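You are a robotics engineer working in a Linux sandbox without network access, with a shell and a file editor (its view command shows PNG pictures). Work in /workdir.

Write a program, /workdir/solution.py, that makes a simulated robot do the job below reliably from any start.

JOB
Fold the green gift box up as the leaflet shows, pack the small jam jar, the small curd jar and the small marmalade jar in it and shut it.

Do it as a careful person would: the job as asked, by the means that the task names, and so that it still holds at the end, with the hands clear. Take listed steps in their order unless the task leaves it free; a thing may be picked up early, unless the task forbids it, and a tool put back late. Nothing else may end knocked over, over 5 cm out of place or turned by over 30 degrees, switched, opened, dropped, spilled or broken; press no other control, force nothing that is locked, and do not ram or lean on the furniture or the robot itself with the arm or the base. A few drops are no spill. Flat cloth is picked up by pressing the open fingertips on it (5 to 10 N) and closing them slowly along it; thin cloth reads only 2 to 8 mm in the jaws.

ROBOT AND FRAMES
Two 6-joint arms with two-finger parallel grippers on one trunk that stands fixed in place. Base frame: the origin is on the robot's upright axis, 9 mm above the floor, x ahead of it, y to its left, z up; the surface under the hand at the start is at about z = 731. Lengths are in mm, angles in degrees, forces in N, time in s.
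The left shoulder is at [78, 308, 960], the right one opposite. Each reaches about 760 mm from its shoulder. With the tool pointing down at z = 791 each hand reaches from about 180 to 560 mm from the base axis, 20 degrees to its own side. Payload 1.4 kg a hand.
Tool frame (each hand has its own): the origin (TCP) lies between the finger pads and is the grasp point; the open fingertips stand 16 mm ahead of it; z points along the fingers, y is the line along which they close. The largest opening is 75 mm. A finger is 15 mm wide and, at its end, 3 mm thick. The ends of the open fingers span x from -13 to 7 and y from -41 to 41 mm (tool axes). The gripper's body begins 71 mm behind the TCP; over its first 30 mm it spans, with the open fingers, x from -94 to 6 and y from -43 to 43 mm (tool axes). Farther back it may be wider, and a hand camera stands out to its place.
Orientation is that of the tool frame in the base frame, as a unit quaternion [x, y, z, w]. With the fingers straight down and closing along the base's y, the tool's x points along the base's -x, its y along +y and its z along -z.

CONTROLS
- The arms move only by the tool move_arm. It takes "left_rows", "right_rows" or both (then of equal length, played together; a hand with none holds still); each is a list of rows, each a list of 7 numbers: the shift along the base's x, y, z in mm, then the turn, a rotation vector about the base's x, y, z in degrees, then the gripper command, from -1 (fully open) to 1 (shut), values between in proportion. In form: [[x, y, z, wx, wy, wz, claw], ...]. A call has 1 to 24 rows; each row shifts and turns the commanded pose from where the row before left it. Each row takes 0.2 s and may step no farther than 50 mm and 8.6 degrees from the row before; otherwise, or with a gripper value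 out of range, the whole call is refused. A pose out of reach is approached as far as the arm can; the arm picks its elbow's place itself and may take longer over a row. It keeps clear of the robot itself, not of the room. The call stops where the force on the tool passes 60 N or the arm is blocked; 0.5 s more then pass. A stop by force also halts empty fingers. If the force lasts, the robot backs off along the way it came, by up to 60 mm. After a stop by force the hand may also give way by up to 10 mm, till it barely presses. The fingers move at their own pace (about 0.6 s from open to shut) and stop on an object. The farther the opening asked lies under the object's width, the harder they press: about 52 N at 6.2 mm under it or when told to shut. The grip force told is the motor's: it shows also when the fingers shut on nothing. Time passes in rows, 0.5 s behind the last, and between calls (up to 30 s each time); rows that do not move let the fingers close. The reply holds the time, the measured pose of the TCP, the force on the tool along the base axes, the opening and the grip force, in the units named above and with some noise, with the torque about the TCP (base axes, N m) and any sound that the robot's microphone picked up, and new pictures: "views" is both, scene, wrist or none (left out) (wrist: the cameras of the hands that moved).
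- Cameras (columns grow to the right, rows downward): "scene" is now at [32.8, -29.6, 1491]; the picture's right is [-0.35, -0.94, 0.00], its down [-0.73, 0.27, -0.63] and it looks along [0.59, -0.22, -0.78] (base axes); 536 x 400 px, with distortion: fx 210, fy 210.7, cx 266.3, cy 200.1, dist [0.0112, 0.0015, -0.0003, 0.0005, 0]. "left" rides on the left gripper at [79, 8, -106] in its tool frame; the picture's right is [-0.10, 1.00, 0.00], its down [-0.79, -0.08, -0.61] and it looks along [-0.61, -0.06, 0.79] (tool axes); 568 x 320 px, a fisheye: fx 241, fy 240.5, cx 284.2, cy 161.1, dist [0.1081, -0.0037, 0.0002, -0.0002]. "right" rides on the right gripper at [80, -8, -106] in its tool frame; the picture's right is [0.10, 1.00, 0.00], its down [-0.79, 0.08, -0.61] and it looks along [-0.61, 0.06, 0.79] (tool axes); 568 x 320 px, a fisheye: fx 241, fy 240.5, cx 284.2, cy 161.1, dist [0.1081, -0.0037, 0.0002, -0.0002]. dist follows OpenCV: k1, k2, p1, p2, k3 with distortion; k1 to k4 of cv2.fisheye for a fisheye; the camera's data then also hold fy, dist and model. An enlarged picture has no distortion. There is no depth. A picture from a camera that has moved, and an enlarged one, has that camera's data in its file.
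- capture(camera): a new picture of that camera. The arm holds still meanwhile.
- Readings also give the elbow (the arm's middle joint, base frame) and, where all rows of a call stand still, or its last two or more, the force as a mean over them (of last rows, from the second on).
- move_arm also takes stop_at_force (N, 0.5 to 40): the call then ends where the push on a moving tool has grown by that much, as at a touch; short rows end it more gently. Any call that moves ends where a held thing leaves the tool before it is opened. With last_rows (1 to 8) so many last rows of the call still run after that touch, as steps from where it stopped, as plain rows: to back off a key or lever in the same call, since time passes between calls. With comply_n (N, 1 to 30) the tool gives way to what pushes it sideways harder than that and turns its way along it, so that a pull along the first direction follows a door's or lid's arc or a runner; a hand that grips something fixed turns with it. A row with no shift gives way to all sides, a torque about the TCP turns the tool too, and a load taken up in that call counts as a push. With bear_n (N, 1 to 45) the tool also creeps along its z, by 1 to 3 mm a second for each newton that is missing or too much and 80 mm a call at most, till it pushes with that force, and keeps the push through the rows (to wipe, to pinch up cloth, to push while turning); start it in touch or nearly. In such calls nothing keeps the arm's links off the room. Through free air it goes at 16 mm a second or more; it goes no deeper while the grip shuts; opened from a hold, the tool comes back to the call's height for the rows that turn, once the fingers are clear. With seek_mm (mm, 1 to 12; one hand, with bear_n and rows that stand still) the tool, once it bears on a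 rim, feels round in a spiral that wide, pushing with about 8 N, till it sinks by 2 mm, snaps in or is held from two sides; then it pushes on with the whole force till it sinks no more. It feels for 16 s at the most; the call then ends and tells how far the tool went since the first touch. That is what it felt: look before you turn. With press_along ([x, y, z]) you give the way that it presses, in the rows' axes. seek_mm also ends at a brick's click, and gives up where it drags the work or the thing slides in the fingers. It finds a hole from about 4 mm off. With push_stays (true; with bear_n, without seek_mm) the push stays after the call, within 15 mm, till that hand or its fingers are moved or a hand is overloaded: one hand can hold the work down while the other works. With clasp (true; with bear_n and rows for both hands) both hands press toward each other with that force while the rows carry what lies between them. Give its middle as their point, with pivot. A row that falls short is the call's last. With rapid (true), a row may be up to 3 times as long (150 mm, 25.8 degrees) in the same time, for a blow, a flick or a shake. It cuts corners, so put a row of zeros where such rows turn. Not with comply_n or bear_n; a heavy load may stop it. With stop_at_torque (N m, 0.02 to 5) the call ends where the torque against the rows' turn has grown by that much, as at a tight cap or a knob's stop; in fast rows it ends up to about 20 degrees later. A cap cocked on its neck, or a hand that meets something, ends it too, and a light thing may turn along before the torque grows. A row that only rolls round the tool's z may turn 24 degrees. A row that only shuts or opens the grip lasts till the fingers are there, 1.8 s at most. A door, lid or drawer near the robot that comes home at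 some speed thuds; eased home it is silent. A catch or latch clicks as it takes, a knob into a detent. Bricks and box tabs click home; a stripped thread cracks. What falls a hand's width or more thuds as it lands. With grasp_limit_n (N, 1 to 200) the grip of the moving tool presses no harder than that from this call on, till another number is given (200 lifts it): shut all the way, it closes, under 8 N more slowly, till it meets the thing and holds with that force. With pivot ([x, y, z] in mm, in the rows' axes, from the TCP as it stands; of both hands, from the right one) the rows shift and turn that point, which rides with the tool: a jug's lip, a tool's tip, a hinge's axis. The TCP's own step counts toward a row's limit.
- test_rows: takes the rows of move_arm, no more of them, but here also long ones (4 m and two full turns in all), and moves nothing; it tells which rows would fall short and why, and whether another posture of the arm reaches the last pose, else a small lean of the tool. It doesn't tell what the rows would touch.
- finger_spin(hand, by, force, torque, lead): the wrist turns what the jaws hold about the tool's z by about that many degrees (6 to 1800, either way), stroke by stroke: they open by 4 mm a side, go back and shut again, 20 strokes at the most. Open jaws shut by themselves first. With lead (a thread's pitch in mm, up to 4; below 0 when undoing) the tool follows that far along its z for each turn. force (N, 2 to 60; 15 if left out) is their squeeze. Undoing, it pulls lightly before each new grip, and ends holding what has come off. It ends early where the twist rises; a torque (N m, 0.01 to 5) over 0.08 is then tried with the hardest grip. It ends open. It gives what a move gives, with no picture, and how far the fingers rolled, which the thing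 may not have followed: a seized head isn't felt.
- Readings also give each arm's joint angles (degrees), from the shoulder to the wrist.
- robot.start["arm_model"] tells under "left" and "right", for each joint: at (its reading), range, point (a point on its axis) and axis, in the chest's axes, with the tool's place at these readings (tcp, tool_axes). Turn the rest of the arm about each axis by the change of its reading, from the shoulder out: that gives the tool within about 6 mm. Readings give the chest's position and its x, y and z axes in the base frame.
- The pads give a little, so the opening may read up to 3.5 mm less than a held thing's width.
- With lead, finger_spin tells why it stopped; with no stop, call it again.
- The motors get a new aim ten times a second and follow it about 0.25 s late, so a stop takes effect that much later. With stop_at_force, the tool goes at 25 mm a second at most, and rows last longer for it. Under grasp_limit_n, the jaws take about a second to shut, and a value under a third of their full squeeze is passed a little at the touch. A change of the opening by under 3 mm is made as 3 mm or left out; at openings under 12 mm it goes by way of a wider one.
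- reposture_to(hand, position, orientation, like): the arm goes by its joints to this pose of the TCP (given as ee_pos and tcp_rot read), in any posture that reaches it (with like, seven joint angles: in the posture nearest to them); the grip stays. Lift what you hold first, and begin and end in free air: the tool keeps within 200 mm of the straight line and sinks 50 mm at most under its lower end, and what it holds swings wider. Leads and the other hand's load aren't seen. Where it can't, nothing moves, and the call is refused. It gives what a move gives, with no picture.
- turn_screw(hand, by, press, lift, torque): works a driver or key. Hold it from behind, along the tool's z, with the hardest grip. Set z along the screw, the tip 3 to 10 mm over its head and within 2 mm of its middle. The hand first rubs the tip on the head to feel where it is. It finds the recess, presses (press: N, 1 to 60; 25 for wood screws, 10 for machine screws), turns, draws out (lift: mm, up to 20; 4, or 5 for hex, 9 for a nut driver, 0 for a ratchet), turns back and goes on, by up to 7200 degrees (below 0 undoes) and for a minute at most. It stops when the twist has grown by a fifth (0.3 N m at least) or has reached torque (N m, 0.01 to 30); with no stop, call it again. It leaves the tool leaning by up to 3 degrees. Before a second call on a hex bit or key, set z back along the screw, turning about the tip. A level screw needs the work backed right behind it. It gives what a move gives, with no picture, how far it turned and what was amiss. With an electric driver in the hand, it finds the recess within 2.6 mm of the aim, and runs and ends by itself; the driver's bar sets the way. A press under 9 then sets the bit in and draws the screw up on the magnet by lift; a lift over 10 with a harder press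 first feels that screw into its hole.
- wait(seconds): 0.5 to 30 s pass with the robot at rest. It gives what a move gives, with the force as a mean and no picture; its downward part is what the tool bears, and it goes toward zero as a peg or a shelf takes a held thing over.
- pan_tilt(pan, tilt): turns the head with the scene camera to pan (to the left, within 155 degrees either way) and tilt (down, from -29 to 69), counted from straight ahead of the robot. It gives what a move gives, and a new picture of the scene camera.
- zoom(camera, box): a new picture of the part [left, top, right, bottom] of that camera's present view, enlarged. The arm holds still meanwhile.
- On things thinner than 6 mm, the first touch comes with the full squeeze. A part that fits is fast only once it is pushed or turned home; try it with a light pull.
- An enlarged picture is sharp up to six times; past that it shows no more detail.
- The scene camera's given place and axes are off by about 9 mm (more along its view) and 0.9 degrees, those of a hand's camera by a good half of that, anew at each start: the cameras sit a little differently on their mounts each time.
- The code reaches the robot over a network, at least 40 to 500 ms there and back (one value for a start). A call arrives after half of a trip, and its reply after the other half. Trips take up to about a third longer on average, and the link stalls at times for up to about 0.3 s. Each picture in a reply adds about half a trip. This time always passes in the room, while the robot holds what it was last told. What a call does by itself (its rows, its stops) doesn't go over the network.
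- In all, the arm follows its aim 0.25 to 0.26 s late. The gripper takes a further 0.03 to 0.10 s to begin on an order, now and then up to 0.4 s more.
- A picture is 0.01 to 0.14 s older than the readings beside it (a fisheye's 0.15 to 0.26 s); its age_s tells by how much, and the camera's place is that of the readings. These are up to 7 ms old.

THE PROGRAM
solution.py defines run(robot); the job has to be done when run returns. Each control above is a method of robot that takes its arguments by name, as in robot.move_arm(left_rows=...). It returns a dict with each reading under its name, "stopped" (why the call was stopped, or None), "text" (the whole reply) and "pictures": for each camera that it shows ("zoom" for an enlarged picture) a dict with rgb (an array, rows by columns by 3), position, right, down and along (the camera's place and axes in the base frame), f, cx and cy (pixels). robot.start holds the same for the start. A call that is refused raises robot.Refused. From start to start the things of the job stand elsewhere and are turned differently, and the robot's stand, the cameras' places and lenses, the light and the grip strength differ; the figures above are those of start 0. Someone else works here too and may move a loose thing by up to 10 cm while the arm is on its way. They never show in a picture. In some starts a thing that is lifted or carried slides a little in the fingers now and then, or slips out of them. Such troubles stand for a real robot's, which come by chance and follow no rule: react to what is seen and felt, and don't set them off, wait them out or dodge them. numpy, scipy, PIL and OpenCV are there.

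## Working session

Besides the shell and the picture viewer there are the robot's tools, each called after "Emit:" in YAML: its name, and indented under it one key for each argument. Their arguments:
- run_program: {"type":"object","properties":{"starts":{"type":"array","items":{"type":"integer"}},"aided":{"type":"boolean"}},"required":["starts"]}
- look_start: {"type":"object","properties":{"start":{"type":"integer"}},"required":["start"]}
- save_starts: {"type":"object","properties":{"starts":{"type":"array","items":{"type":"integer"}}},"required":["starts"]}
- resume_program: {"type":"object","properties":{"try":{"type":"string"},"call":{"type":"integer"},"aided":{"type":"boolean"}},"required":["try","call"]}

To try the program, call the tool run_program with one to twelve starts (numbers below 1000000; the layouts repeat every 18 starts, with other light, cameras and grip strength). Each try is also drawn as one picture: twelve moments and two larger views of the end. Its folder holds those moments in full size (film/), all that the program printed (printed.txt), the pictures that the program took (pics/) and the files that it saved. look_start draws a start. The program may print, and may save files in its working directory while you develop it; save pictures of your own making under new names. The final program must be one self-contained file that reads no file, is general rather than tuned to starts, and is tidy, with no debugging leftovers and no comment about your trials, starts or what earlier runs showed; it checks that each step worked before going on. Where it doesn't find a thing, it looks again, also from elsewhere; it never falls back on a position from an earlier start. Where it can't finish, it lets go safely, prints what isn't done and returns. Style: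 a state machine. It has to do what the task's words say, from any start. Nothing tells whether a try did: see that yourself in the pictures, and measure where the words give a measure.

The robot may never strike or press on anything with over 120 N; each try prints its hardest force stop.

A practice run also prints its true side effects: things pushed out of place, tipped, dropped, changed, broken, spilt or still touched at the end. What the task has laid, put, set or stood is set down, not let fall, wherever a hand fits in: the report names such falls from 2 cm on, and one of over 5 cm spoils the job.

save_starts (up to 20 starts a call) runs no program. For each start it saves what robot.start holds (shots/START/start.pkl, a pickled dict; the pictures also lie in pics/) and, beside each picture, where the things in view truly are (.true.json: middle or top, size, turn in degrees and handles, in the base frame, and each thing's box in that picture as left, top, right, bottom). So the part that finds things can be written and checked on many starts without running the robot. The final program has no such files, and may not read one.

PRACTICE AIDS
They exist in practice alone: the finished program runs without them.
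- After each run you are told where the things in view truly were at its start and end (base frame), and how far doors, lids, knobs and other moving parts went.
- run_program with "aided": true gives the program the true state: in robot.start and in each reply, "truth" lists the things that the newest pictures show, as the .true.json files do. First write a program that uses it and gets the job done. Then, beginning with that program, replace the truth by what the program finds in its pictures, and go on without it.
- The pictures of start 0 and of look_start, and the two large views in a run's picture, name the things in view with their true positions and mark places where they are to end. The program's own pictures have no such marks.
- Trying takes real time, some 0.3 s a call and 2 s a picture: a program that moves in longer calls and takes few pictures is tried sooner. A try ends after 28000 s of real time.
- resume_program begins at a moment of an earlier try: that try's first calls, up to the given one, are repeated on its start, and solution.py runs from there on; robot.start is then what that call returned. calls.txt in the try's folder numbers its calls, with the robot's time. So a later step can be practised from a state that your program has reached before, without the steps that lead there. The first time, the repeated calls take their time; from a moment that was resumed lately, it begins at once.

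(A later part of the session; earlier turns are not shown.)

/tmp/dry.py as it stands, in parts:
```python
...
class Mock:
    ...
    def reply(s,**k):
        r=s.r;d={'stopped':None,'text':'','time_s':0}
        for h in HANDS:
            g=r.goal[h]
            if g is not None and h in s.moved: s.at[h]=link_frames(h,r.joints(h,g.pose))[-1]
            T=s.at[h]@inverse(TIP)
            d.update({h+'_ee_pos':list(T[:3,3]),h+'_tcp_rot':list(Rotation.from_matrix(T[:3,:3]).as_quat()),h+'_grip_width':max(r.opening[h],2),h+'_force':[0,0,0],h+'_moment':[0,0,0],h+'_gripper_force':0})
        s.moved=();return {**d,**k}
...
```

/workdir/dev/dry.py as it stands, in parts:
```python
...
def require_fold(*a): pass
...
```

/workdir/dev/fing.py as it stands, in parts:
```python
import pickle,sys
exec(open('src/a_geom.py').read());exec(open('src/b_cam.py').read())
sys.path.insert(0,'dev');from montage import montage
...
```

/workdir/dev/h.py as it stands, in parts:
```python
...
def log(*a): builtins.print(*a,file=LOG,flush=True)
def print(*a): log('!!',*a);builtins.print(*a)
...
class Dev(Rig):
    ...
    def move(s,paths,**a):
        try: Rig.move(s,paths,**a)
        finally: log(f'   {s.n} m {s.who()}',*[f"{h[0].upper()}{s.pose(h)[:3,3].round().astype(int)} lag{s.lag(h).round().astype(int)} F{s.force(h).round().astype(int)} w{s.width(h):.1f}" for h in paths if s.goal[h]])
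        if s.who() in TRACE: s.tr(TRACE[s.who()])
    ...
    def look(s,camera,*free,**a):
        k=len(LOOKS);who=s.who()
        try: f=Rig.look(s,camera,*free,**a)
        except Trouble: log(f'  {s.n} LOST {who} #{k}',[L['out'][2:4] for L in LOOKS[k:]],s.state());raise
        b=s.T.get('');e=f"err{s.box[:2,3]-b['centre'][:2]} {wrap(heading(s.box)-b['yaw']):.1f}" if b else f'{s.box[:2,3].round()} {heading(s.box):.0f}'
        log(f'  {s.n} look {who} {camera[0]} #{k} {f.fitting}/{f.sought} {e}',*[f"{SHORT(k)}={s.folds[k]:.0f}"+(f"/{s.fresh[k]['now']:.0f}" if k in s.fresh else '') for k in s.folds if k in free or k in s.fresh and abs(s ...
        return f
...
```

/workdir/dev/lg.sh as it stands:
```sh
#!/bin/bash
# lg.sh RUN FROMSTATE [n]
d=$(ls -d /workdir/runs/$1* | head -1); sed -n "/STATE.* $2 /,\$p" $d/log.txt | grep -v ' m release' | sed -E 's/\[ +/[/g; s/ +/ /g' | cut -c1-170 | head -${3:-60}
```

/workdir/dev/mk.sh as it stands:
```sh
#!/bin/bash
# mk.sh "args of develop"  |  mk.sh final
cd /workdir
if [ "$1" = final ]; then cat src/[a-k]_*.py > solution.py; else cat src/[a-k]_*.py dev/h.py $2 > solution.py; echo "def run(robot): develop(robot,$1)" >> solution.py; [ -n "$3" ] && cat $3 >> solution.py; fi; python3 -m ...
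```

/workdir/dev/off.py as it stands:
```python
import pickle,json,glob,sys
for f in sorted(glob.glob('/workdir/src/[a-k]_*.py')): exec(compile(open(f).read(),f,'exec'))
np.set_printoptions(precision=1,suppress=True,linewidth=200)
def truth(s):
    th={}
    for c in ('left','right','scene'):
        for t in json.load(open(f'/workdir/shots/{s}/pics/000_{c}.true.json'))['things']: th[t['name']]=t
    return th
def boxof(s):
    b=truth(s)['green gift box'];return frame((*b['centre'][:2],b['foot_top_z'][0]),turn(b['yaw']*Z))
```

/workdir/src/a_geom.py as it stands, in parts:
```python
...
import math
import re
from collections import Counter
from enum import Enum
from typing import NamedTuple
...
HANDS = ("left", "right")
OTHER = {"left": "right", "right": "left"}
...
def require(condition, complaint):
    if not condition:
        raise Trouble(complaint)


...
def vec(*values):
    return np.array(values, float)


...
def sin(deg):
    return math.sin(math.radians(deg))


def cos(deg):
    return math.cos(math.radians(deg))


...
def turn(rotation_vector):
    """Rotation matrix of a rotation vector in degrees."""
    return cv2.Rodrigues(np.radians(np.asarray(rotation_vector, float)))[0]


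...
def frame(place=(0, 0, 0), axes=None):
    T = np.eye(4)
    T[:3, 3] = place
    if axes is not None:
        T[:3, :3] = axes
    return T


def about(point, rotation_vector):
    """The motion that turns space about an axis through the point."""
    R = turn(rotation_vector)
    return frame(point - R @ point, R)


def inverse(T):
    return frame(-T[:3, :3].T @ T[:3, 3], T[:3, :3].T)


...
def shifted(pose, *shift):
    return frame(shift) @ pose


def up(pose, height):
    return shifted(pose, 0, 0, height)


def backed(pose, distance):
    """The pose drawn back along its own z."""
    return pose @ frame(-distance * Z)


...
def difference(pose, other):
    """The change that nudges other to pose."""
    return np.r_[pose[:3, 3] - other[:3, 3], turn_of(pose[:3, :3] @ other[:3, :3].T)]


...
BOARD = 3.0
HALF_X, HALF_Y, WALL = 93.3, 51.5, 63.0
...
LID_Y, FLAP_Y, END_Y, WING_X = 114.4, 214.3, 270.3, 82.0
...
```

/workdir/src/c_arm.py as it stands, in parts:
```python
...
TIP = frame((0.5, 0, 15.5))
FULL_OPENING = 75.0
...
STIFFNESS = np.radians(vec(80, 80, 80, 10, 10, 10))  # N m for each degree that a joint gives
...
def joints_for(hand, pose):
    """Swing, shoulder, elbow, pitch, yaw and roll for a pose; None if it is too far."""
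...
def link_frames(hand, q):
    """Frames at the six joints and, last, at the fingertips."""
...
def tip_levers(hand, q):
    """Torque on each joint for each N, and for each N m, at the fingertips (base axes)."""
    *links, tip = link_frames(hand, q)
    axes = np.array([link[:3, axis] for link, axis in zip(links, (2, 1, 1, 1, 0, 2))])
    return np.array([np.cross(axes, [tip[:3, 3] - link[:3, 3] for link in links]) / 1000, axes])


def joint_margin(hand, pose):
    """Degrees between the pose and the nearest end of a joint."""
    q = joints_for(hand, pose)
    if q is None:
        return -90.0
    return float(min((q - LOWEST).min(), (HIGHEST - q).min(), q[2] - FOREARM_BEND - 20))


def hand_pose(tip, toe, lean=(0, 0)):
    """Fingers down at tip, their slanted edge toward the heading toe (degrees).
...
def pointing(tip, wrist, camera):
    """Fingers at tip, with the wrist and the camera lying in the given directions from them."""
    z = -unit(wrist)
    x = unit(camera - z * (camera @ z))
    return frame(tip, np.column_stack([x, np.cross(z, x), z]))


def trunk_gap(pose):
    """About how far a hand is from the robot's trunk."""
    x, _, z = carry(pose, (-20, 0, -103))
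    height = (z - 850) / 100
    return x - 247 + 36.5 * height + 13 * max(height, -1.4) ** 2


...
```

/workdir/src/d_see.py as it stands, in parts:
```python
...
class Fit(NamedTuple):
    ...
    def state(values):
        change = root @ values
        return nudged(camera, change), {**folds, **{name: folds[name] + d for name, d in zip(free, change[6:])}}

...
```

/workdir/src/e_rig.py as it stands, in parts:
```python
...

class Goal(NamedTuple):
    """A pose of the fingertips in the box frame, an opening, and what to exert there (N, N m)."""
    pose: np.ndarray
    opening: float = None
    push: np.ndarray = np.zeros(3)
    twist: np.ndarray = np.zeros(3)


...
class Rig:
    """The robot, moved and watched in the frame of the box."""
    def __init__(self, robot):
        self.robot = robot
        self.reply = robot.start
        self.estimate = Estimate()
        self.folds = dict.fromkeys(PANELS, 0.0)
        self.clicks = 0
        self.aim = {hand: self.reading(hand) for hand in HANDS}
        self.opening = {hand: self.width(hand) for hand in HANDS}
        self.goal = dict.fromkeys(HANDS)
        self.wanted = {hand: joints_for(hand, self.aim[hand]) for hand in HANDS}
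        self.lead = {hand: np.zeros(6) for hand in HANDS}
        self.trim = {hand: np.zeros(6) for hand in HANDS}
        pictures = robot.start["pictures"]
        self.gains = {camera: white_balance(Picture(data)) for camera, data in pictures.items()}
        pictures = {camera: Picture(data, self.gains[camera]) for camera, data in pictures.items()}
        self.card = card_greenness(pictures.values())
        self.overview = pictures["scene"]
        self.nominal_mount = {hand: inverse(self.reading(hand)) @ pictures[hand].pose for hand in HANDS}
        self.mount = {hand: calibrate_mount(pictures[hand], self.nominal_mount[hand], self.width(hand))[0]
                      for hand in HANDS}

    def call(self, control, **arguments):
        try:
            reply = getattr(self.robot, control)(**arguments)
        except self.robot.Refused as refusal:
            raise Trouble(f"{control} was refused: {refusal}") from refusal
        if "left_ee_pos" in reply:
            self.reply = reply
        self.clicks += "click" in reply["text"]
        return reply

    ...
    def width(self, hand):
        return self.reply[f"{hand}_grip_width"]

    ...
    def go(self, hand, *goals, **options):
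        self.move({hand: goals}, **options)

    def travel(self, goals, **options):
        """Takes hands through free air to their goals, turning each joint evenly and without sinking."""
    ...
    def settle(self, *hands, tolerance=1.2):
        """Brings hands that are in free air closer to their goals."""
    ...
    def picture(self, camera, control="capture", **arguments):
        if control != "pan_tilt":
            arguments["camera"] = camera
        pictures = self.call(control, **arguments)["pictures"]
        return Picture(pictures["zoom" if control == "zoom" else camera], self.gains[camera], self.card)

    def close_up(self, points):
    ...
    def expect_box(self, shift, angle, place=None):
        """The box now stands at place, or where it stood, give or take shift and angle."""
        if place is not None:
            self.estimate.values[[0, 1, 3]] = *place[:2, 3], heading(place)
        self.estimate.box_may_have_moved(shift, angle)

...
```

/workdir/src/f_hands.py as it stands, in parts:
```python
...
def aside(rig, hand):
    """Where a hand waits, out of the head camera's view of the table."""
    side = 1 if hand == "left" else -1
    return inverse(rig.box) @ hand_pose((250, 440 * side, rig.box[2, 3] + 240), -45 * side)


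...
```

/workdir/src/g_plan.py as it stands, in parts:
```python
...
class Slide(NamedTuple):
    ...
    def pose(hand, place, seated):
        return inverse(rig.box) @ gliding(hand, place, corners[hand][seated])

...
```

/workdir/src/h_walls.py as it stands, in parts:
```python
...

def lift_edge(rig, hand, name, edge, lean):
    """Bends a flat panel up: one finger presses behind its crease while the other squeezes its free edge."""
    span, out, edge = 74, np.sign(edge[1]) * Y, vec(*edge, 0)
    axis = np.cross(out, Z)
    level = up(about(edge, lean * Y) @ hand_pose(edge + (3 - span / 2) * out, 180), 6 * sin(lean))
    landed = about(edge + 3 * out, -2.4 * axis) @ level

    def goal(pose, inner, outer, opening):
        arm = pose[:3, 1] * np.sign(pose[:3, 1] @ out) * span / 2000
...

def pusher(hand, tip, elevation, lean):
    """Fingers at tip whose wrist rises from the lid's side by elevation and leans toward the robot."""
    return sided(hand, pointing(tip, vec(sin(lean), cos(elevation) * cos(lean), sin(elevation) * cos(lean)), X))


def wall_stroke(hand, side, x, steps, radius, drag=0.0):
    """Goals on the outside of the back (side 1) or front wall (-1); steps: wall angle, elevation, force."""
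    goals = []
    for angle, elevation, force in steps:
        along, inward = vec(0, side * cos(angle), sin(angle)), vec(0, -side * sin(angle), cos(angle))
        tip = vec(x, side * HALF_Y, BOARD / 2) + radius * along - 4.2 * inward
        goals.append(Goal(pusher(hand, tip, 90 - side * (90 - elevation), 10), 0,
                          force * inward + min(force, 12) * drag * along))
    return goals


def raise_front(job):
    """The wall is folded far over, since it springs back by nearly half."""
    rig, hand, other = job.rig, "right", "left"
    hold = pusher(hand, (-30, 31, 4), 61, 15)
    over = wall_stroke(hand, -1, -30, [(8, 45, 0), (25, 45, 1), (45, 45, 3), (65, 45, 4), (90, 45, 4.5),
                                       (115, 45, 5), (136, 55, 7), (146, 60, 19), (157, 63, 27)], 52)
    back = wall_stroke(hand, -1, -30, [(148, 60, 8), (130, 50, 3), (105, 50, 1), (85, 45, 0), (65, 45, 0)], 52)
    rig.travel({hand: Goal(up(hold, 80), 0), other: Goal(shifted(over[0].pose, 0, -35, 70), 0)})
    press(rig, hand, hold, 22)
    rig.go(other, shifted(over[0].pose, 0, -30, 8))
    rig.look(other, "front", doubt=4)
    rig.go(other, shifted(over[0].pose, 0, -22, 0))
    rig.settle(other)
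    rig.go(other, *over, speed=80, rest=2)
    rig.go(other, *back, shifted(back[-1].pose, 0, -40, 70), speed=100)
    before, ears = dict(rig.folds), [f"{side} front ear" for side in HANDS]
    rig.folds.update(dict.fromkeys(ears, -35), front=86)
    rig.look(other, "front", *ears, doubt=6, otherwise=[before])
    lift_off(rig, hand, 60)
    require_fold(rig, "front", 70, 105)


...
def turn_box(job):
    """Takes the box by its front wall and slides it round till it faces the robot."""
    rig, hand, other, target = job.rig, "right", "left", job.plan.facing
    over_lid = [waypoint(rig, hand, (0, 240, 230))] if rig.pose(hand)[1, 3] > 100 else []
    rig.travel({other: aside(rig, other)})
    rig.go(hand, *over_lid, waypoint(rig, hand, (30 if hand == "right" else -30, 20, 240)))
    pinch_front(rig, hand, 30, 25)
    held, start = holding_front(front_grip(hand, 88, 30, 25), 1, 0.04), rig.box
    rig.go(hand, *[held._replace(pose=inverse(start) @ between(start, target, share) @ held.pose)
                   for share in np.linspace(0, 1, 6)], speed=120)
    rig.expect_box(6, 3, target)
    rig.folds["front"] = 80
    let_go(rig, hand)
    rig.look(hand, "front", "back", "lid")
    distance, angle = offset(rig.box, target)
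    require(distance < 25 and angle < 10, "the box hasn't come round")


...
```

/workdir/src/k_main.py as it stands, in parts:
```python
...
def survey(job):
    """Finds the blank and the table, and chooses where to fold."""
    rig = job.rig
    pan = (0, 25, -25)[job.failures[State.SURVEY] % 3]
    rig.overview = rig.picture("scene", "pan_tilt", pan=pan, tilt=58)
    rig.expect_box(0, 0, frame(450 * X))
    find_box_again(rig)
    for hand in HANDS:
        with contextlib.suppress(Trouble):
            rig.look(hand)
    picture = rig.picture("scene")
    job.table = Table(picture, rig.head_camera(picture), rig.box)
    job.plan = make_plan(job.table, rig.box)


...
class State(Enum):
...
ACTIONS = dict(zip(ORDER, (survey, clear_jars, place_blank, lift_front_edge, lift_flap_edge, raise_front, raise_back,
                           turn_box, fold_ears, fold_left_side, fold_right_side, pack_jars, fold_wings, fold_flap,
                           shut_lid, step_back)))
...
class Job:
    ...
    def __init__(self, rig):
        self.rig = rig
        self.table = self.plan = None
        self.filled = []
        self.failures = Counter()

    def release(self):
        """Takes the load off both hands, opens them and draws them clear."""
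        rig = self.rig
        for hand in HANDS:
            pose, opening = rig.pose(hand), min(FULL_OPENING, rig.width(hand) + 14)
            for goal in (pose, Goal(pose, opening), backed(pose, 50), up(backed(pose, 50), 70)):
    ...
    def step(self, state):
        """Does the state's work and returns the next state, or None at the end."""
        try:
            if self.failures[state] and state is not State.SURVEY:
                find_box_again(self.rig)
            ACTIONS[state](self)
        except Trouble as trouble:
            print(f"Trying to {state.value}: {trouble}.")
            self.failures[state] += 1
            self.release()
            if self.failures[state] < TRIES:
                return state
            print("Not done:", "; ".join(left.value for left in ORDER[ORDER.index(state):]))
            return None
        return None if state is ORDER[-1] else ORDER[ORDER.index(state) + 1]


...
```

View /workdir/runs/094_start4/snaps.png

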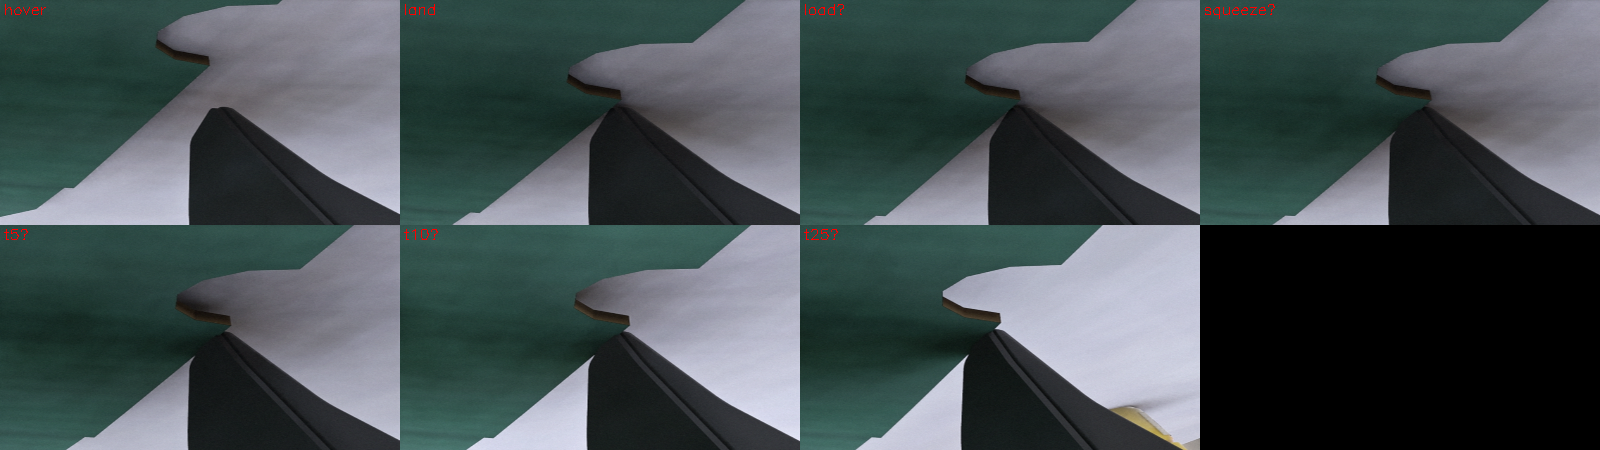

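```bash
cd /workdir && cat > dev/x3.py <<'EOF'
def lift_front_edge(job):
    rig=job.rig;hand='right'
    P=hand_pose((-25,-83,18),180,(25,0))
    rig.travel({hand: Goal(backed(P, 60), 74), OTHER[hand]: aside(rig, OTHER[hand])})
    def L(t,n=3):
        o=[rig.pose(hand)[:3,3]]
        for i in range(n): Rig.look(rig,hand);o.append(rig.pose(hand)[:3,3])
        log('      ',t,*o)
    rig.go(hand,P);L('a')
    for d in ((0,8,0),(0,-8,0),(8,0,0),(-8,0,0),(0,0,8),(0,0,-5)):
        Rig.move(rig,{hand:[shifted(P,*d),None,P]});L(d,2)
    for d in ((0,60,0),(0,-60,0),(0,0,60)):
        Rig.move(rig,{hand:[shifted(P,*d),None,P]});L(d,2)
ACTIONS[State.FRONT_EDGE]=lift_front_edge
EOF
dev/mk.sh "resume=('091_start4',64),most=1,until='FLAP_EDGE'" dev/x3.py
```

```text
(no output)
```

Emit:
resume_program:
  try: "091_start4"
  call: 64
  aided: true

```text
start 4: the program ran to its end; ended at 108 s after 32 calls; force stops 0; side effects: none; picture: runs/095_start4/film.png
truly, at the start (base frame, mm): green gift box middle [460.0, -85.0, 741.0], turned -88.0 degrees; small jam jar middle [441.0, 240.0, 760.0], turned -112.0 degrees; green gift box inside top [464.0, -85.0, 743.0], turned -88.0 degrees; small curd jar middle [686.0, 21.0, 760.0], turned 138.0 degrees; small marmalade jar middle [667.0, -355.0, 760.0], turned 85.0 degrees; green gift box left front ear middle [376.0, 25.0, 741.0], turned to -0.0 degrees (shut 90.0, open 0.0); green gift box left inner wall middle [455.0, 109.0, 741.0], turned to -0.0 degrees (shut 90.0, open 0.0); green gift box left wall top middle [456.0, 75.0, 741.0], turned to -0.0 degrees (shut 90.0, open 0.0); green gift box left outer wall middle [457.0, 40.0, 741.0], turned to 0.0 degrees (shut 90.0, open 0.0);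 green gift box right front ear middle [382.0, -200.0, 741.0], turned to -0.0 degrees (shut 90.0, open 0.0); green gift box front wall middle [378.0, -87.0, 741.0], turned to 0.0 degrees (shut 90.0, open 0.0); green gift box right outer wall middle [464.0, -210.0, 741.0], turned to 0.0 degrees (shut 90.0, open 0.0); green gift box right wall top middle [465.0, -245.0, 741.0], turned to -0.0 degrees (shut 90.0, open 0.0); green gift box left back ear middle [539.0, 30.0, 741.0], turned to 0.0 degrees (shut 90.0, open 0.0); green gift box right inner wall middle [466.0, -279.0, 741.0], turned to -0.0 degrees (shut 90.0, open 0.0); green gift box right back ear middle [545.0, -195.0, 741.0], turned to 0.0 degrees (shut 90.0, open 0.0)
truly, at the end (base frame, mm): green gift box middle [386.0, -8.0, 741.0], turned -174.0 degrees; small jam jar middle [444.0, 399.0, 760.0], turned -88.0 degrees; green gift box inside top [386.0, -12.0, 743.0], turned -174.0 degrees; small curd jar middle [628.0, 285.0, 760.0], turned 161.0 degrees; small marmalade jar middle [667.0, -355.0, 760.0], turned 85.0 degrees; green gift box front wall middle [377.0, 74.0, 741.0], turned to -0.0 degrees (shut 90.0, open 0.0); green gift box left front ear middle [489.0, 85.0, 741.0], turned to 0.4 degrees (shut 90.0, open 0.0); green gift box right front ear middle [265.0, 61.0, 741.0], turned to 0.0 degrees (shut 90.0, open 0.0); green gift box left outer wall middle [510.0, 5.0, 741.0], turned to -0.0 degrees (shut 90.0, open 0.0); green gift box right outer wall middle [261.0, -21.0, 741.0], turned to -0.0 degrees (shut 90.0, open 0.0); green gift box back wall middle [395.0, -91.0, 741.0], turned to -0.0 degrees (shut 90.0, open 0.0); green gift box left wall top middle [545.0, 9.0, 741.0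], turned to 0.2 degrees (shut 90.0, open 0.0); green gift box left back ear middle [506.0, -77.0, 741.0], turned to 0.2 degrees (shut 90.0, open 0.0); green gift box right wall top middle [227.0, -25.0, 741.0], turned to -0.1 degrees (shut 90.0, open 0.0); green gift box left inner wall middle [578.0, 13.0, 741.0], turned to 0.0 degrees (shut 90.0, open 0.0); green gift box right back ear middle [283.0, -101.0, 741.0], turned to 0.0 degrees (shut 90.0, open 0.0)
truly, parts that move: green gift box left front ear turns from 90 (shut) to 0 (open) degrees: -0 at the start, -0 to 0.4 on the way, 0.4 at the end; green gift box left inner wall turns from 90 (shut) to 0 (open) degrees: -0 at the start, -0 to -0 on the way, 0 at the end; green gift box left wall top turns from 90 (shut) to 0 (open) degrees: -0 at the start, -0 to 0.2 on the way, 0.2 at the end; green gift box left outer wall turns from 90 (shut) to 0 (open) degrees: 0 at the start, 0 to 0 on the way, -0 at the end; green gift box right front ear turns from 90 (shut) to 0 (open) degrees: -0 at the start, -0 to -0 on the way, 0 at the end; green gift box front wall turns from 90 (shut) to 0 (open) degrees: 0 at the start, 0 to 0 on the way, -0 at the end; green gift box right outer wall turns from 90 (shut) to 0 (open) degrees: 0 at the start, 0 to 0 on the way, -0 at the end; green gift box right wall top turns from 90 (shut) to 0 (open) degrees: -0 at the start, -0.1 to -0 on the way, -0.1 at the end
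```

```bash
cd /workdir && dev/lg.sh 095 FRONT_EDGE 70
```

```text
STATE 64 FRONT_EDGE box 386 -8 -174 
 65 m lift_front_edge R[2 -82 70] lag[-2 -1 3] F[0 0 1] w74.0 L[91 -460 239] lag[1 1 1] F[0 0 1] w0.0
 66 m lift_front_edge R[-26 -81 19] lag[1 -2 -1] F[-1 0 -1] w74.0
 a [-26.4 -81.3 18.9] [-27.7 -78.9 22.4] [-28.1 -78.5 20.9] [-28.1 -78.5 20.9]
 (0, 8, 0) [-27.1 -80.5 19.9] [-27.7 -77.2 19.1] [-28.5 -78.2 20. ]
 (0, -8, 0) [-23.9 -80.5 15.2] [-22.5 -84.2 14.8] [-22.4 -82.6 14.4]
 (8, 0, 0) [-25.7 -82.3 19.2] [-24.9 -81.4 19.4] [-26.3 -82.8 20.4]
 (-8, 0, 0) [-26.7 -79.5 16.1] [-28. -77.5 15.6] [-27.2 -76.9 15.1]
 (0, 0, 8) [-28.2 -83.3 21. ] [-27.6 -82.8 21.5] [-28.4 -83.7 21.8]
 (0, 0, -5) [-24.5 -79.9 15.2] [-24.6 -80.3 14.6] [-24.3 -79.7 14.5]
 (0, 60, 0) [-24.6 -81.1 18.4] [-25.7 -79.9 19. ] [-25. -81.5 18.9]
 (0, -60, 0) [-25.7 -80.3 19.1] [-24. -82.8 18.3] [-24.8 -81.8 18.7]
 (0, 0, 60) [-24.5 -81.5 17.9] [-25.1 -81.6 19.3] [-24.6 -81.7 18.3]
STATE 96 FLAP_EDGE box 386 -8 -174 
END 96 State.FLAP_EDGE box 386 -8 -174 cpu 6
```

```bash
cd /workdir && ls runs/094_start4; tail -12 runs/094_start4/calls.txt | cut -c1-400; grep -h -B1 "blocked" runs/0[0-8]*/printed.txt runs/*/log.txt 2>/dev/null | cut -c1-200 | head -40
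```

```text
calls.txt
film
film.png
log.txt
looks.pkl
pics
printed.txt
snaps.png
solution.py
states.pkl
94 110.8 s zoom
95 112.4 s move_arm
96 112.4 s capture
97 115.0 s capture
98 115.1 s zoom
99 116.7 s move_arm
100 117.5 s move_arm
101 118.4 s move_arm
102 119.2 s move_arm
103 120.2 s move_arm
104 121.3 s move_arm
105 122.7 s move_arm
418 wings held L[-102.5   78.1  123.2] F[-0.  0. -2.] w2 R[103.2  73.7 122. ] F[ 1. -0. -2.] w2 box 404 10 750 -91  rw=34 lw=36 rt=94 lt=93 rbe=89 lbe=89 lid=-37 ro=90 ri=85 lo=90 li=86
  ! 419 stopped in row 12 (left hand): the arm was blocked (arm near the other arm); the commanded pose is now the measured one stopped in row 12 (left hand): the arm was blocked (arm near the other a
--
    raise Trouble(f"a move was stopped: {reply['stopped'] or 'out of reach'}")
<run_path>.Trouble: a move was stopped: stopped in row 12 (left hand): the arm was blocked (arm near the other arm); the commanded pose is now the measured one
--
      t25? in[ -5.8 -40.1 -11.3] out[  -7.5 -103.6   13.5] w67.2 g10.9 f0 box 386 -8 -174 front=28
  ! 99 stopped in row 2 (right hand): the arm was blocked (hand on something outside); the commanded pose is now the measured one
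   99 m lift_edge R[-26 -83  28] lag[ 1 11 -3] F[0 0 0] w55.2
!! Trying to lift the front wall's edge: a move was stopped: stopped in row 2 (right hand): the arm was blocked (hand on something outside); the commanded pose is now the measured one.
```

```bash
cd /workdir && cat > /tmp/t1.py <<'EOF'
import glob
exec(''.join(open(f).read() for f in sorted(glob.glob('src/[a-k]_*.py'))))
np.set_printoptions(precision=1,suppress=True,linewidth=200)
def show(box,hand,edge,lean,toe=180,F=35,angles=(0,25,33,40)):
    span, out, edge,gap = 74, np.sign(edge[1]) * Y, vec(*edge, 0),6
    axis = np.cross(out, Z)
    level = up(about(edge, lean * Y) @ hand_pose(edge + (gap - span / 2) * out, toe), 6 * sin(lean))
    for a in angles:
        P=about(edge - (span - gap) * out + BOARD * Z, a * axis) @ level
        q=joints_for(hand,box@P);f=-(F-4)*Z-5*out
        if q is None: print('far');continue
        arm = P[:3, 1] * np.sign(P[:3, 1] @ out) * span / 2000
        L,A=tip_levers(hand,q)@box[:3,:3];d=(L@f+A@np.cross(arm,4*Z+F*Z+5*out))/STIFFNESS
        e=difference(link_frames(hand,q+d)[-1]@inverse(TIP),box@P@inverse(TIP))
        print(hand,a,q,d,'off %.0f mm %.0f deg'%(np.linalg.norm(e[:3]),np.linalg.norm(e[3:])),'trunk %.0f'%trunk_gap(box@P))
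box=frame((386,-8,740),turn(-174*Z))
show(box,'right',(-25,-LID_Y),25);show(box,'right',(30,-LID_Y),10);show(box,'right',(30,-LID_Y),0);show(box,'left',(-25,-LID_Y),0);show(box,'right',(0,END_Y),0)
EOF
python3 /tmp/t1.py
```

```text
right 0 [50.7 54.8 76.3 30.5 17.3 41.9] [-1.4 10.7  6.3  8.  -6.   2.2] off 160 mm 25 deg trunk 128
right 25 [ 43.   43.  102.6  -0.2  -2.9  43.6] [-1.4 10.7  7.1 20.6  4.9 -1.5] off 216 mm 39 deg trunk 135
right 33 [ 40.3  41.7 108.8 -10.   -9.8  45.3] [-1.4 10.6  7.1 23.5  7.9 -2.7] off 230 mm 42 deg trunk 136
right 40 [ 37.9  41.7 113.4 -18.9 -15.8  47.5] [-1.4 10.6  7.1 25.6 10.1 -3.7] off 237 mm 44 deg trunk 136
right 0 [51.2 56.5 71.9 44.6  7.1 44.8] [-1.2  9.8  5.3 -0.5 -0.5  0.2] off 115 mm 15 deg trunk 101
right 25 [ 43.5  42.9 100.1  13.3 -13.   42.4] [-1.2  9.7  6.2 11.9  9.7 -3.3] off 167 mm 29 deg trunk 108
right 33 [ 40.7  41.2 106.8   3.6 -20.   42.8] [-1.2  9.7  6.2 14.7 12.6 -4.3] off 179 mm 32 deg trunk 109
right 40 [ 38.2  40.7 111.8  -5.2 -26.3  43.7] [-1.2  9.6  6.1 16.7 14.8 -5.1] off 187 mm 34 deg trunk 109
right 0 [48.6 65.6 55.1 59.3 -0.  42.6] [-1.2  9.8  4.7 -6.5  3.1 -1.3] off 107 mm 9 deg trunk 118
right 25 [ 41.2  49.9  87.1  27.9 -20.2  37.9] [-1.2  9.7  5.6  4.7 13.  -4.5] off 144 mm 23 deg trunk 125
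right 33 [ 38.6  47.7  94.   19.  -27.3  37.4] [-1.2  9.6  5.6  7.2 16.  -5.4] off 156 mm 26 deg trunk 126
right 40 [ 36.4  46.7  99.2  11.1 -33.7  37.4] [-1.2  9.5  5.6  8.9 18.3 -6.1] off 163 mm 29 deg trunk 126
left 0 [-29.4  51.5  82.9  45.5  -0.  -35.4] [-1.1  8.7  3.8 -5.9 -7.1 -1.3] off 84 mm 10 deg trunk 173
left 25 [-36.9  71.   45.3  81.3 -18.  -45.7] [ -1.1   8.7   3.  -18.8   3.1  -4.5] off 106 mm 9 deg trunk 180
far
far
right 0 [ 8.4 43.5 98.6 38.  -0.   2.4] [ 1.3  7.5  3.4 -7.9  3.4  1.3] off 61 mm 5 deg trunk 181
right 25 [19.5 47.  92.2 47.1 24.3 14.8] [  1.3   7.3   2.9 -12.2  -9.2   4.5] off 80 mm 10 deg trunk 179
right 33 [22.8 50.2 88.1 52.2 31.4 19.7] [  1.3   7.3   2.6 -15.1 -12.6   5.4] off 94 mm 15 deg trunk 177
right 40 [25.4 54.  83.6 58.  37.3 24.7] [  1.3   7.2   2.2 -18.  -15.1   6.1] off 108 mm 19 deg trunk 174
```

```bash
cd /workdir && python3 - <<'EOF'
import re
p='src/h_walls.py';s=open(p).read()
a=s.index('def lift_edge');b=s.index('def raise_front')
s=s[:a]+'''def lift_edge(rig, name, edge, squeeze):
    """Bends a flat panel up: one finger presses behind its crease while the other squeezes its free edge."""
    hand, span, gap = "right", 74, 6
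    out, edge = np.sign(edge[1]) * Y, vec(*edge, 0)
    axis = np.cross(out, Z)

    def standing(lean):
        level = up(about(edge, lean * Y) @ hand_pose(edge + (gap - span / 2) * out, 180), 6 * sin(lean))
        return about(edge + gap * out, -2.4 * axis) @ level

    def goal(pose, inner, outer, opening):
        arm = pose[:3, 1] * np.sign(pose[:3, 1] @ out) * span / 2000
        return Goal(pose, opening, inner + outer, np.cross(arm, outer - inner))

    def tipped(angle):
        return about(edge - (span - gap) * out + BOARD * Z, angle * axis) @ shifted(landed, *(-gap / 2 * out))

    landed = max(map(standing, range(0, 31, 3)), key=lambda pose: min(joint_margin(hand, rig.box @ pose), 20))
    holding = -(12 + squeeze) * Z - 5 * out
    rig.travel({hand: Goal(backed(landed, 60), span), "left": aside(rig, "left")})
    rig.go(hand, up(landed, 12))
    rig.look(hand)
    rig.settle(hand, tolerance=2)
    rig.go(hand, goal(landed, -Z, -Z, span), speed=30)
    rig.go(hand, goal(landed, -20 * Z, -8 * Z, span), speed=100)
    rig.go(hand, goal(tipped(0), holding, -5 * Z, 0), grasp_limit_n=squeeze, rest=2)
    require(rig.width(hand) > 58, "the finger has missed the edge")
    for angle in (14, 27, 40):
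        rig.go(hand, *[goal(tipped(a), holding, 4 * Z, 0) for a in (angle - 7, angle)], speed=60)
        if rig.width(hand) < 50:
            break
    rig.go(hand, goal(tipped(angle), -10 * Z, 0 * Z, FULL_OPENING), rest=1)
    rig.go(hand, tipped(angle), backed(tipped(angle), 25), backed(landed, 80), grasp_limit_n=200)
    rig.folds[name] = 20
    rig.expect_box(6, 2)
    rig.look(hand, name, otherwise=[{name: 1}])
    require_fold(rig, name, 10, 60)


SQUEEZES = (14, 18, 11)


def lift_front_edge(job):
    lift_edge(job.rig, "front", (30, -LID_Y), job.choice(SQUEEZES))


def lift_flap_edge(job):
    lift_edge(job.rig, "flap", (0, END_Y), job.choice(SQUEEZES))


def pusher(tip, elevation, lean):
    """Fingers at tip whose wrist rises from the lid's side by elevation and leans toward the robot."""
    return pointing(tip, vec(sin(lean), cos(elevation) * cos(lean), sin(elevation) * cos(lean)), X)


def wall_stroke(side, x, steps, radius, drag=0.0):
    """Goals on the outside of the back (side 1) or front wall (-1); steps: wall angle, elevation, force."""
    goals = []
    for angle, elevation, force in steps:
        along, inward = vec(0, side * cos(angle), sin(angle)), vec(0, -side * sin(angle), cos(angle))
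        tip = vec(x, side * HALF_Y, BOARD / 2) + radius * along - 4.2 * inward
        goals.append(Goal(pusher(tip, 90 - side * (90 - elevation), 10), 0,
                          force * inward + min(force, 12) * drag * along))
    return goals


'''+s[b:]
s=s.replace('pusher(hand, ','pusher(').replace('wall_stroke(hand, ','wall_stroke(')
s=s.replace('(30 if hand == "right" else -30, 20, 240)','(30, 20, 240)')
open(p,'w').write(s)

p='src/k_main.py';s=open(p).read()
s=s.replace("pan = (0, 25, -25)[job.failures[State.SURVEY] % 3]\n    rig.overview = rig.picture(\"scene\", \"pan_tilt\", pan=pan, tilt=58)","rig.overview = rig.picture(\"scene\", \"pan_tilt\", pan=job.choice((0, 25, -25)), tilt=58)")
s=s.replace('''        self.failures = Counter()
''','''        self.failures = Counter()
        self.state = None

    def choice(self, ways):
        """Another of the ways for each new try at a state."""
        return ways[self.failures[self.state] % len(ways)]
''')
s=s.replace('''        try:
            if self.failures[state] and''','''        self.state = state
        try:
            if self.failures[state] and''')
open(p,'w').write(s)

p='src/e_rig.py';s=open(p).read()
s=s.replace('''            arguments["camera"] = camera
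''','''            arguments["camera"] = camera
        if camera in HANDS:
            time.sleep(PICTURE_AGE)
''')
s=s.replace('''class Goal(NamedTuple):''','''PICTURE_AGE = 0.4  # seconds after which a hand's camera shows where the hand has come to rest


class Goal(NamedTuple):''')
s=s.replace("        self.clicks = 0\n","").replace('''        self.clicks += "click" in reply["text"]\n''','')
open(p,'w').write(s)
p='src/a_geom.py';s=open(p).read();s=s.replace('import re\n','import re\nimport time\n');open(p,'w').write(s)
EOF
sed -n 1,60p dev/dry.py; python3 dev/dry.py all FRONT 2>&1 | tail -30 | cut -c1-220
```

```text
# kinematic dry run: python3 dev/dry.py "0,1,2" [until] [v]
exec(open('/workdir/dev/off.py').read())
import re
src=open('/workdir/dev/chk.py').read();exec(src[src.index('def hand_parts'):src.index('def check')])
from scipy.spatial import cKDTree
TAB={0:(288,-6.5,-70,440,-295,102),1:(307,-7,-107,442,-380,7),2:(287,-13.5,-55,470,-171,233),3:(315,-7.5,50,430,-125,275),4:(280,-4,-75,470,-291,116),5:(220,1.5,68,510,-140,250),6:(280,-10,-75,465,-250,153),7:(352,13.5,-25,470,-275,130),8:(272,-13.5,25,455,-88,305),9:(290,-10.5,-30,473,-219,180),10:(245,-3,15,494,-200,190),11:(192,12,90,459,20,420),12:(297,-1,130,505,-75,335),13:(120,-32,200,498,44,450),14:(310,12.5,97,468,-63,335),15:(232,5,120,430,-190,210),16:(195,0,0,447,-215,185),17:(210,-12,82,478,-98,305)}
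LAY=pickle.load(open('/workdir/dev/layouts.pkl','rb'))
def obj(C,d): o=C.__new__(C);o.__dict__.update(d);return o
def table_of(s):
    d,a,c,f,r,l=TAB[s];return obj(Table,dict(frame=frame(axes=turn(a*Z))@frame(d*X),ends=(c-620,c+620),leaflet=(f,r,l)))
_P={}
def parts(h,w):
    k=(h,round(w/5)*5)
    if k not in _P: _P[k]=np.concatenate(list(hand_parts(k[1],1 if h=='right' else -1).values()))[::3]
    return _P[k]
def who():
    f=sys._getframe(2)
    while f.f_code.co_name in('go','move','travel','settle','call','work','play'): f=f.f_back
    return f'{f.f_code.co_name}:{f.f_lineno}'
class Dry(Rig):
    def __init__(s,k):
        s.estimate=Estimate();B,_,jars=LAY[k];s.estimate.values[:4]=*B[:3,3],heading(B)
        s.jars=[vec(*j,B[2,3]+20) for j in jars];s.folds=dict.fromkeys(PANELS,0.);s.clicks=0;s.table=table_of(k)
        s.trim={h:np.zeros(6) for h in HANDS};s.lead={h:np.zeros(6) for h in HANDS};s.goal=dict.fromkeys(HANDS)
        s.aim={h:s.box@aside(s,h) for h in HANDS};s.opening=dict.fromkeys(HANDS,75.);s.wanted={h:joints_for(h,s.aim[h]) for h in HANDS}
        s.at=dict(s.aim);s.op=dict(s.opening);s.held={};s.notes=[];s.rows=0;s.calls=0;s.looks=0;s.tracks=[]
    def reading(s,h): return s.at[h]
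    def width(s,h): return 42.4 if h in s.held else max(s.op[h],3)
    def aim_for(s,h,g): return link_frames(h,s.joints(h,g.pose))[-1]
    def look(s,*a,**k): s.looks+=1
    def picture(s,*a,**k): return None
    def hand_camera(s,h): return None
    def call(s,control,**a):
        w=who();worst={};s.calls+=1
        def note(k,v,lim):
            if v<lim: worst[k]=min(worst.get(k,99),v)
        hs=[h for h in HANDS if h+'_rows' in a]
        for rows in zip(*[a[h+'_rows'] for h in hs]):
            s.rows+=1
            for h,r in zip(hs,rows):
                assert np.linalg.norm(r[:3])<=50 and np.linalg.norm(r[3:6])<=8.6,(w,r)
                s.at[h]=nudged(s.at[h]@inverse(TIP),np.array(r[:6]))@TIP;s.op[h]=(1-r[6])*37.5
                near=[i for i,j in enumerate(s.jars) if np.linalg.norm(j-s.at[h][:3,3])<12]
                if s.op[h]<42 and near and h not in s.held: s.held[h]=near[0]
                if s.op[h]>44: s.held.pop(h,None)
                if h in s.held: s.jars[s.held[h]]=carry(s.at[h],(-3,0,0))
            W={h:carry(s.at[h],parts(h,s.width(h))) for h in HANDS}
            note('hands',cKDTree(W['left']).query(W['right'],distance_upper_bound=99)[0].min(),22)
            for h in hs:
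                H=h[0].upper();P=parts(h,s.width(h));hi=P[:,2]<-28
                note(H+'jm',joint_margin(h,s.at[h]),6);note(H+'trunk',trunk_gap(s.at[h]),22)
                note(H+'table',W[h][hi,2].min()-s.box[2,3],7)
                low=W[h][:,2]<s.box[2,3]+290
                if low.any(): note(H+'leaflet',s.table.leaflet_gap(W[h][low]).min(),5)
                if max(map(abs,s.folds.values()))>10:
                    for n,d in panel_dist(carry(inverse(s.box),W[h]),s.folds).items(): note(H+SH(n),d.min(),5)
                for i,j in enumerate(s.jars):
                    if np.linalg.norm((j-s.at[h][:3,3])[:2])>14: note(H+'jar',np.hypot(np.maximum(0,np.linalg.norm((W[h]-j)[:,:2],axis=1)-21.5),np.maximum(0,abs((W[h]-j)[:,2])-20)).min(),10)
        if worst: s.notes.append((w,worst))
        return dict(stopped=None,text='')
  CLEAR take_jar:60 Ljm=5
  FRONT_EDGE FAILED the finger has missed the edge lift_front_edge:51 lift_edge:34 require:25
== 5 [395.   0.] -175 [420.   0.] -90 slides 4.2 calls 35 rows 202 looks 13
  FRONT_EDGE FAILED the finger has missed the edge lift_front_edge:51 lift_edge:34 require:25
== 6 [395.   0.] -175 [420.   0.] -90 slides 2.8 calls 44 rows 260 looks 9
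  FRONT_EDGE FAILED the finger has missed the edge lift_front_edge:51 lift_edge:34 require:25
== 7 [445.   0.] -172 [450.   0.] -90 slides 2.8 calls 28 rows 143 looks 9
  PLACE slide_blank:170 Rjm=6
  FRONT_EDGE FAILED the finger has missed the edge lift_front_edge:51 lift_edge:34 require:25
== 8 [395.   0.] -175 [420.   0.] -90 slides 2.8 calls 44 rows 241 looks 9
  FRONT_EDGE FAILED the finger has missed the edge lift_front_edge:51 lift_edge:34 require:25
== 9 [395.   0.] -175 [420.   0.] -90 slides 1.4 calls 37 rows 218 looks 5
  FRONT_EDGE FAILED the finger has missed the edge lift_front_edge:51 lift_edge:34 require:25
== 10 [395.   0.] -175 [420.   0.] -90 slides 4.2 calls 51 rows 275 looks 13
  FRONT_EDGE FAILED the finger has missed the edge lift_front_edge:51 lift_edge:34 require:25
== 11 [395.   0.] -175 [420.   0.] -90 calls 9 rows 64 looks 0
  PLACE FAILED the blank doesn't slide to its place place_blank:183 require:25
== 12 [395.   0.] -175 [420.   0.] -90 slides 2.8 calls 36 rows 204 looks 9
  FRONT_EDGE FAILED the finger has missed the edge lift_front_edge:51 lift_edge:34 require:25
== 13 [395.   0.] -175 [410.   0.] -90 slides 1.4 calls 29 rows 146 looks 5
  FRONT_EDGE FAILED the finger has missed the edge lift_front_edge:51 lift_edge:34 require:25
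== 14 [415.   0.] -175 [420.   0.] -90 slides 5.6 calls 42 rows 200 looks 17
  FRONT_EDGE FAILED the finger has missed the edge lift_front_edge:51 lift_edge:34 require:25
== 15 [395.   0.] -175 [410.   0.] -90 slides 1.4 calls 29 rows 155 looks 5
  FRONT_EDGE FAILED the finger has missed the edge lift_front_edge:51 lift_edge:34 require:25
== 16 [395.   0.] -175 [400.   0.] -90 slides 2.8 calls 44 rows 239 looks 9
  CLEAR move_jar:106 Lleaflet=-9
  FRONT_EDGE FAILED the finger has missed the edge lift_front_edge:51 lift_edge:34 require:25
== 17 [395.   0.] -175 [420.   0.] -90 slides 3.0 calls 37 rows 197 looks 9
  FRONT_EDGE FAILED the finger has missed the edge lift_front_edge:51 lift_edge:34 require:25
```

```bash
cd /workdir && sed -i "s/def width(s,h): return 42.4 if h in s.held else max(s.op\[h\],3)/def width(s,h): return 66 if sys._getframe(1).f_code.co_name=='lift_edge' else 42.4 if h in s.held else max(s.op[h],3)/" dev/dry.py && python3 dev/dry.py "4,7" FRONT 2>&1 | tail | cut -c1-220; dev/mk.sh "most=2"
```

```text
== 4 [395.   0.] -175 [420.   0.] -90 slides 2.8 calls 51 rows 278 looks 12
  CLEAR take_jar:60 Ljm=5
== 7 [445.   0.] -172 [450.   0.] -90 slides 2.8 calls 43 rows 204 looks 12
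  PLACE slide_blank:170 Rjm=6
```

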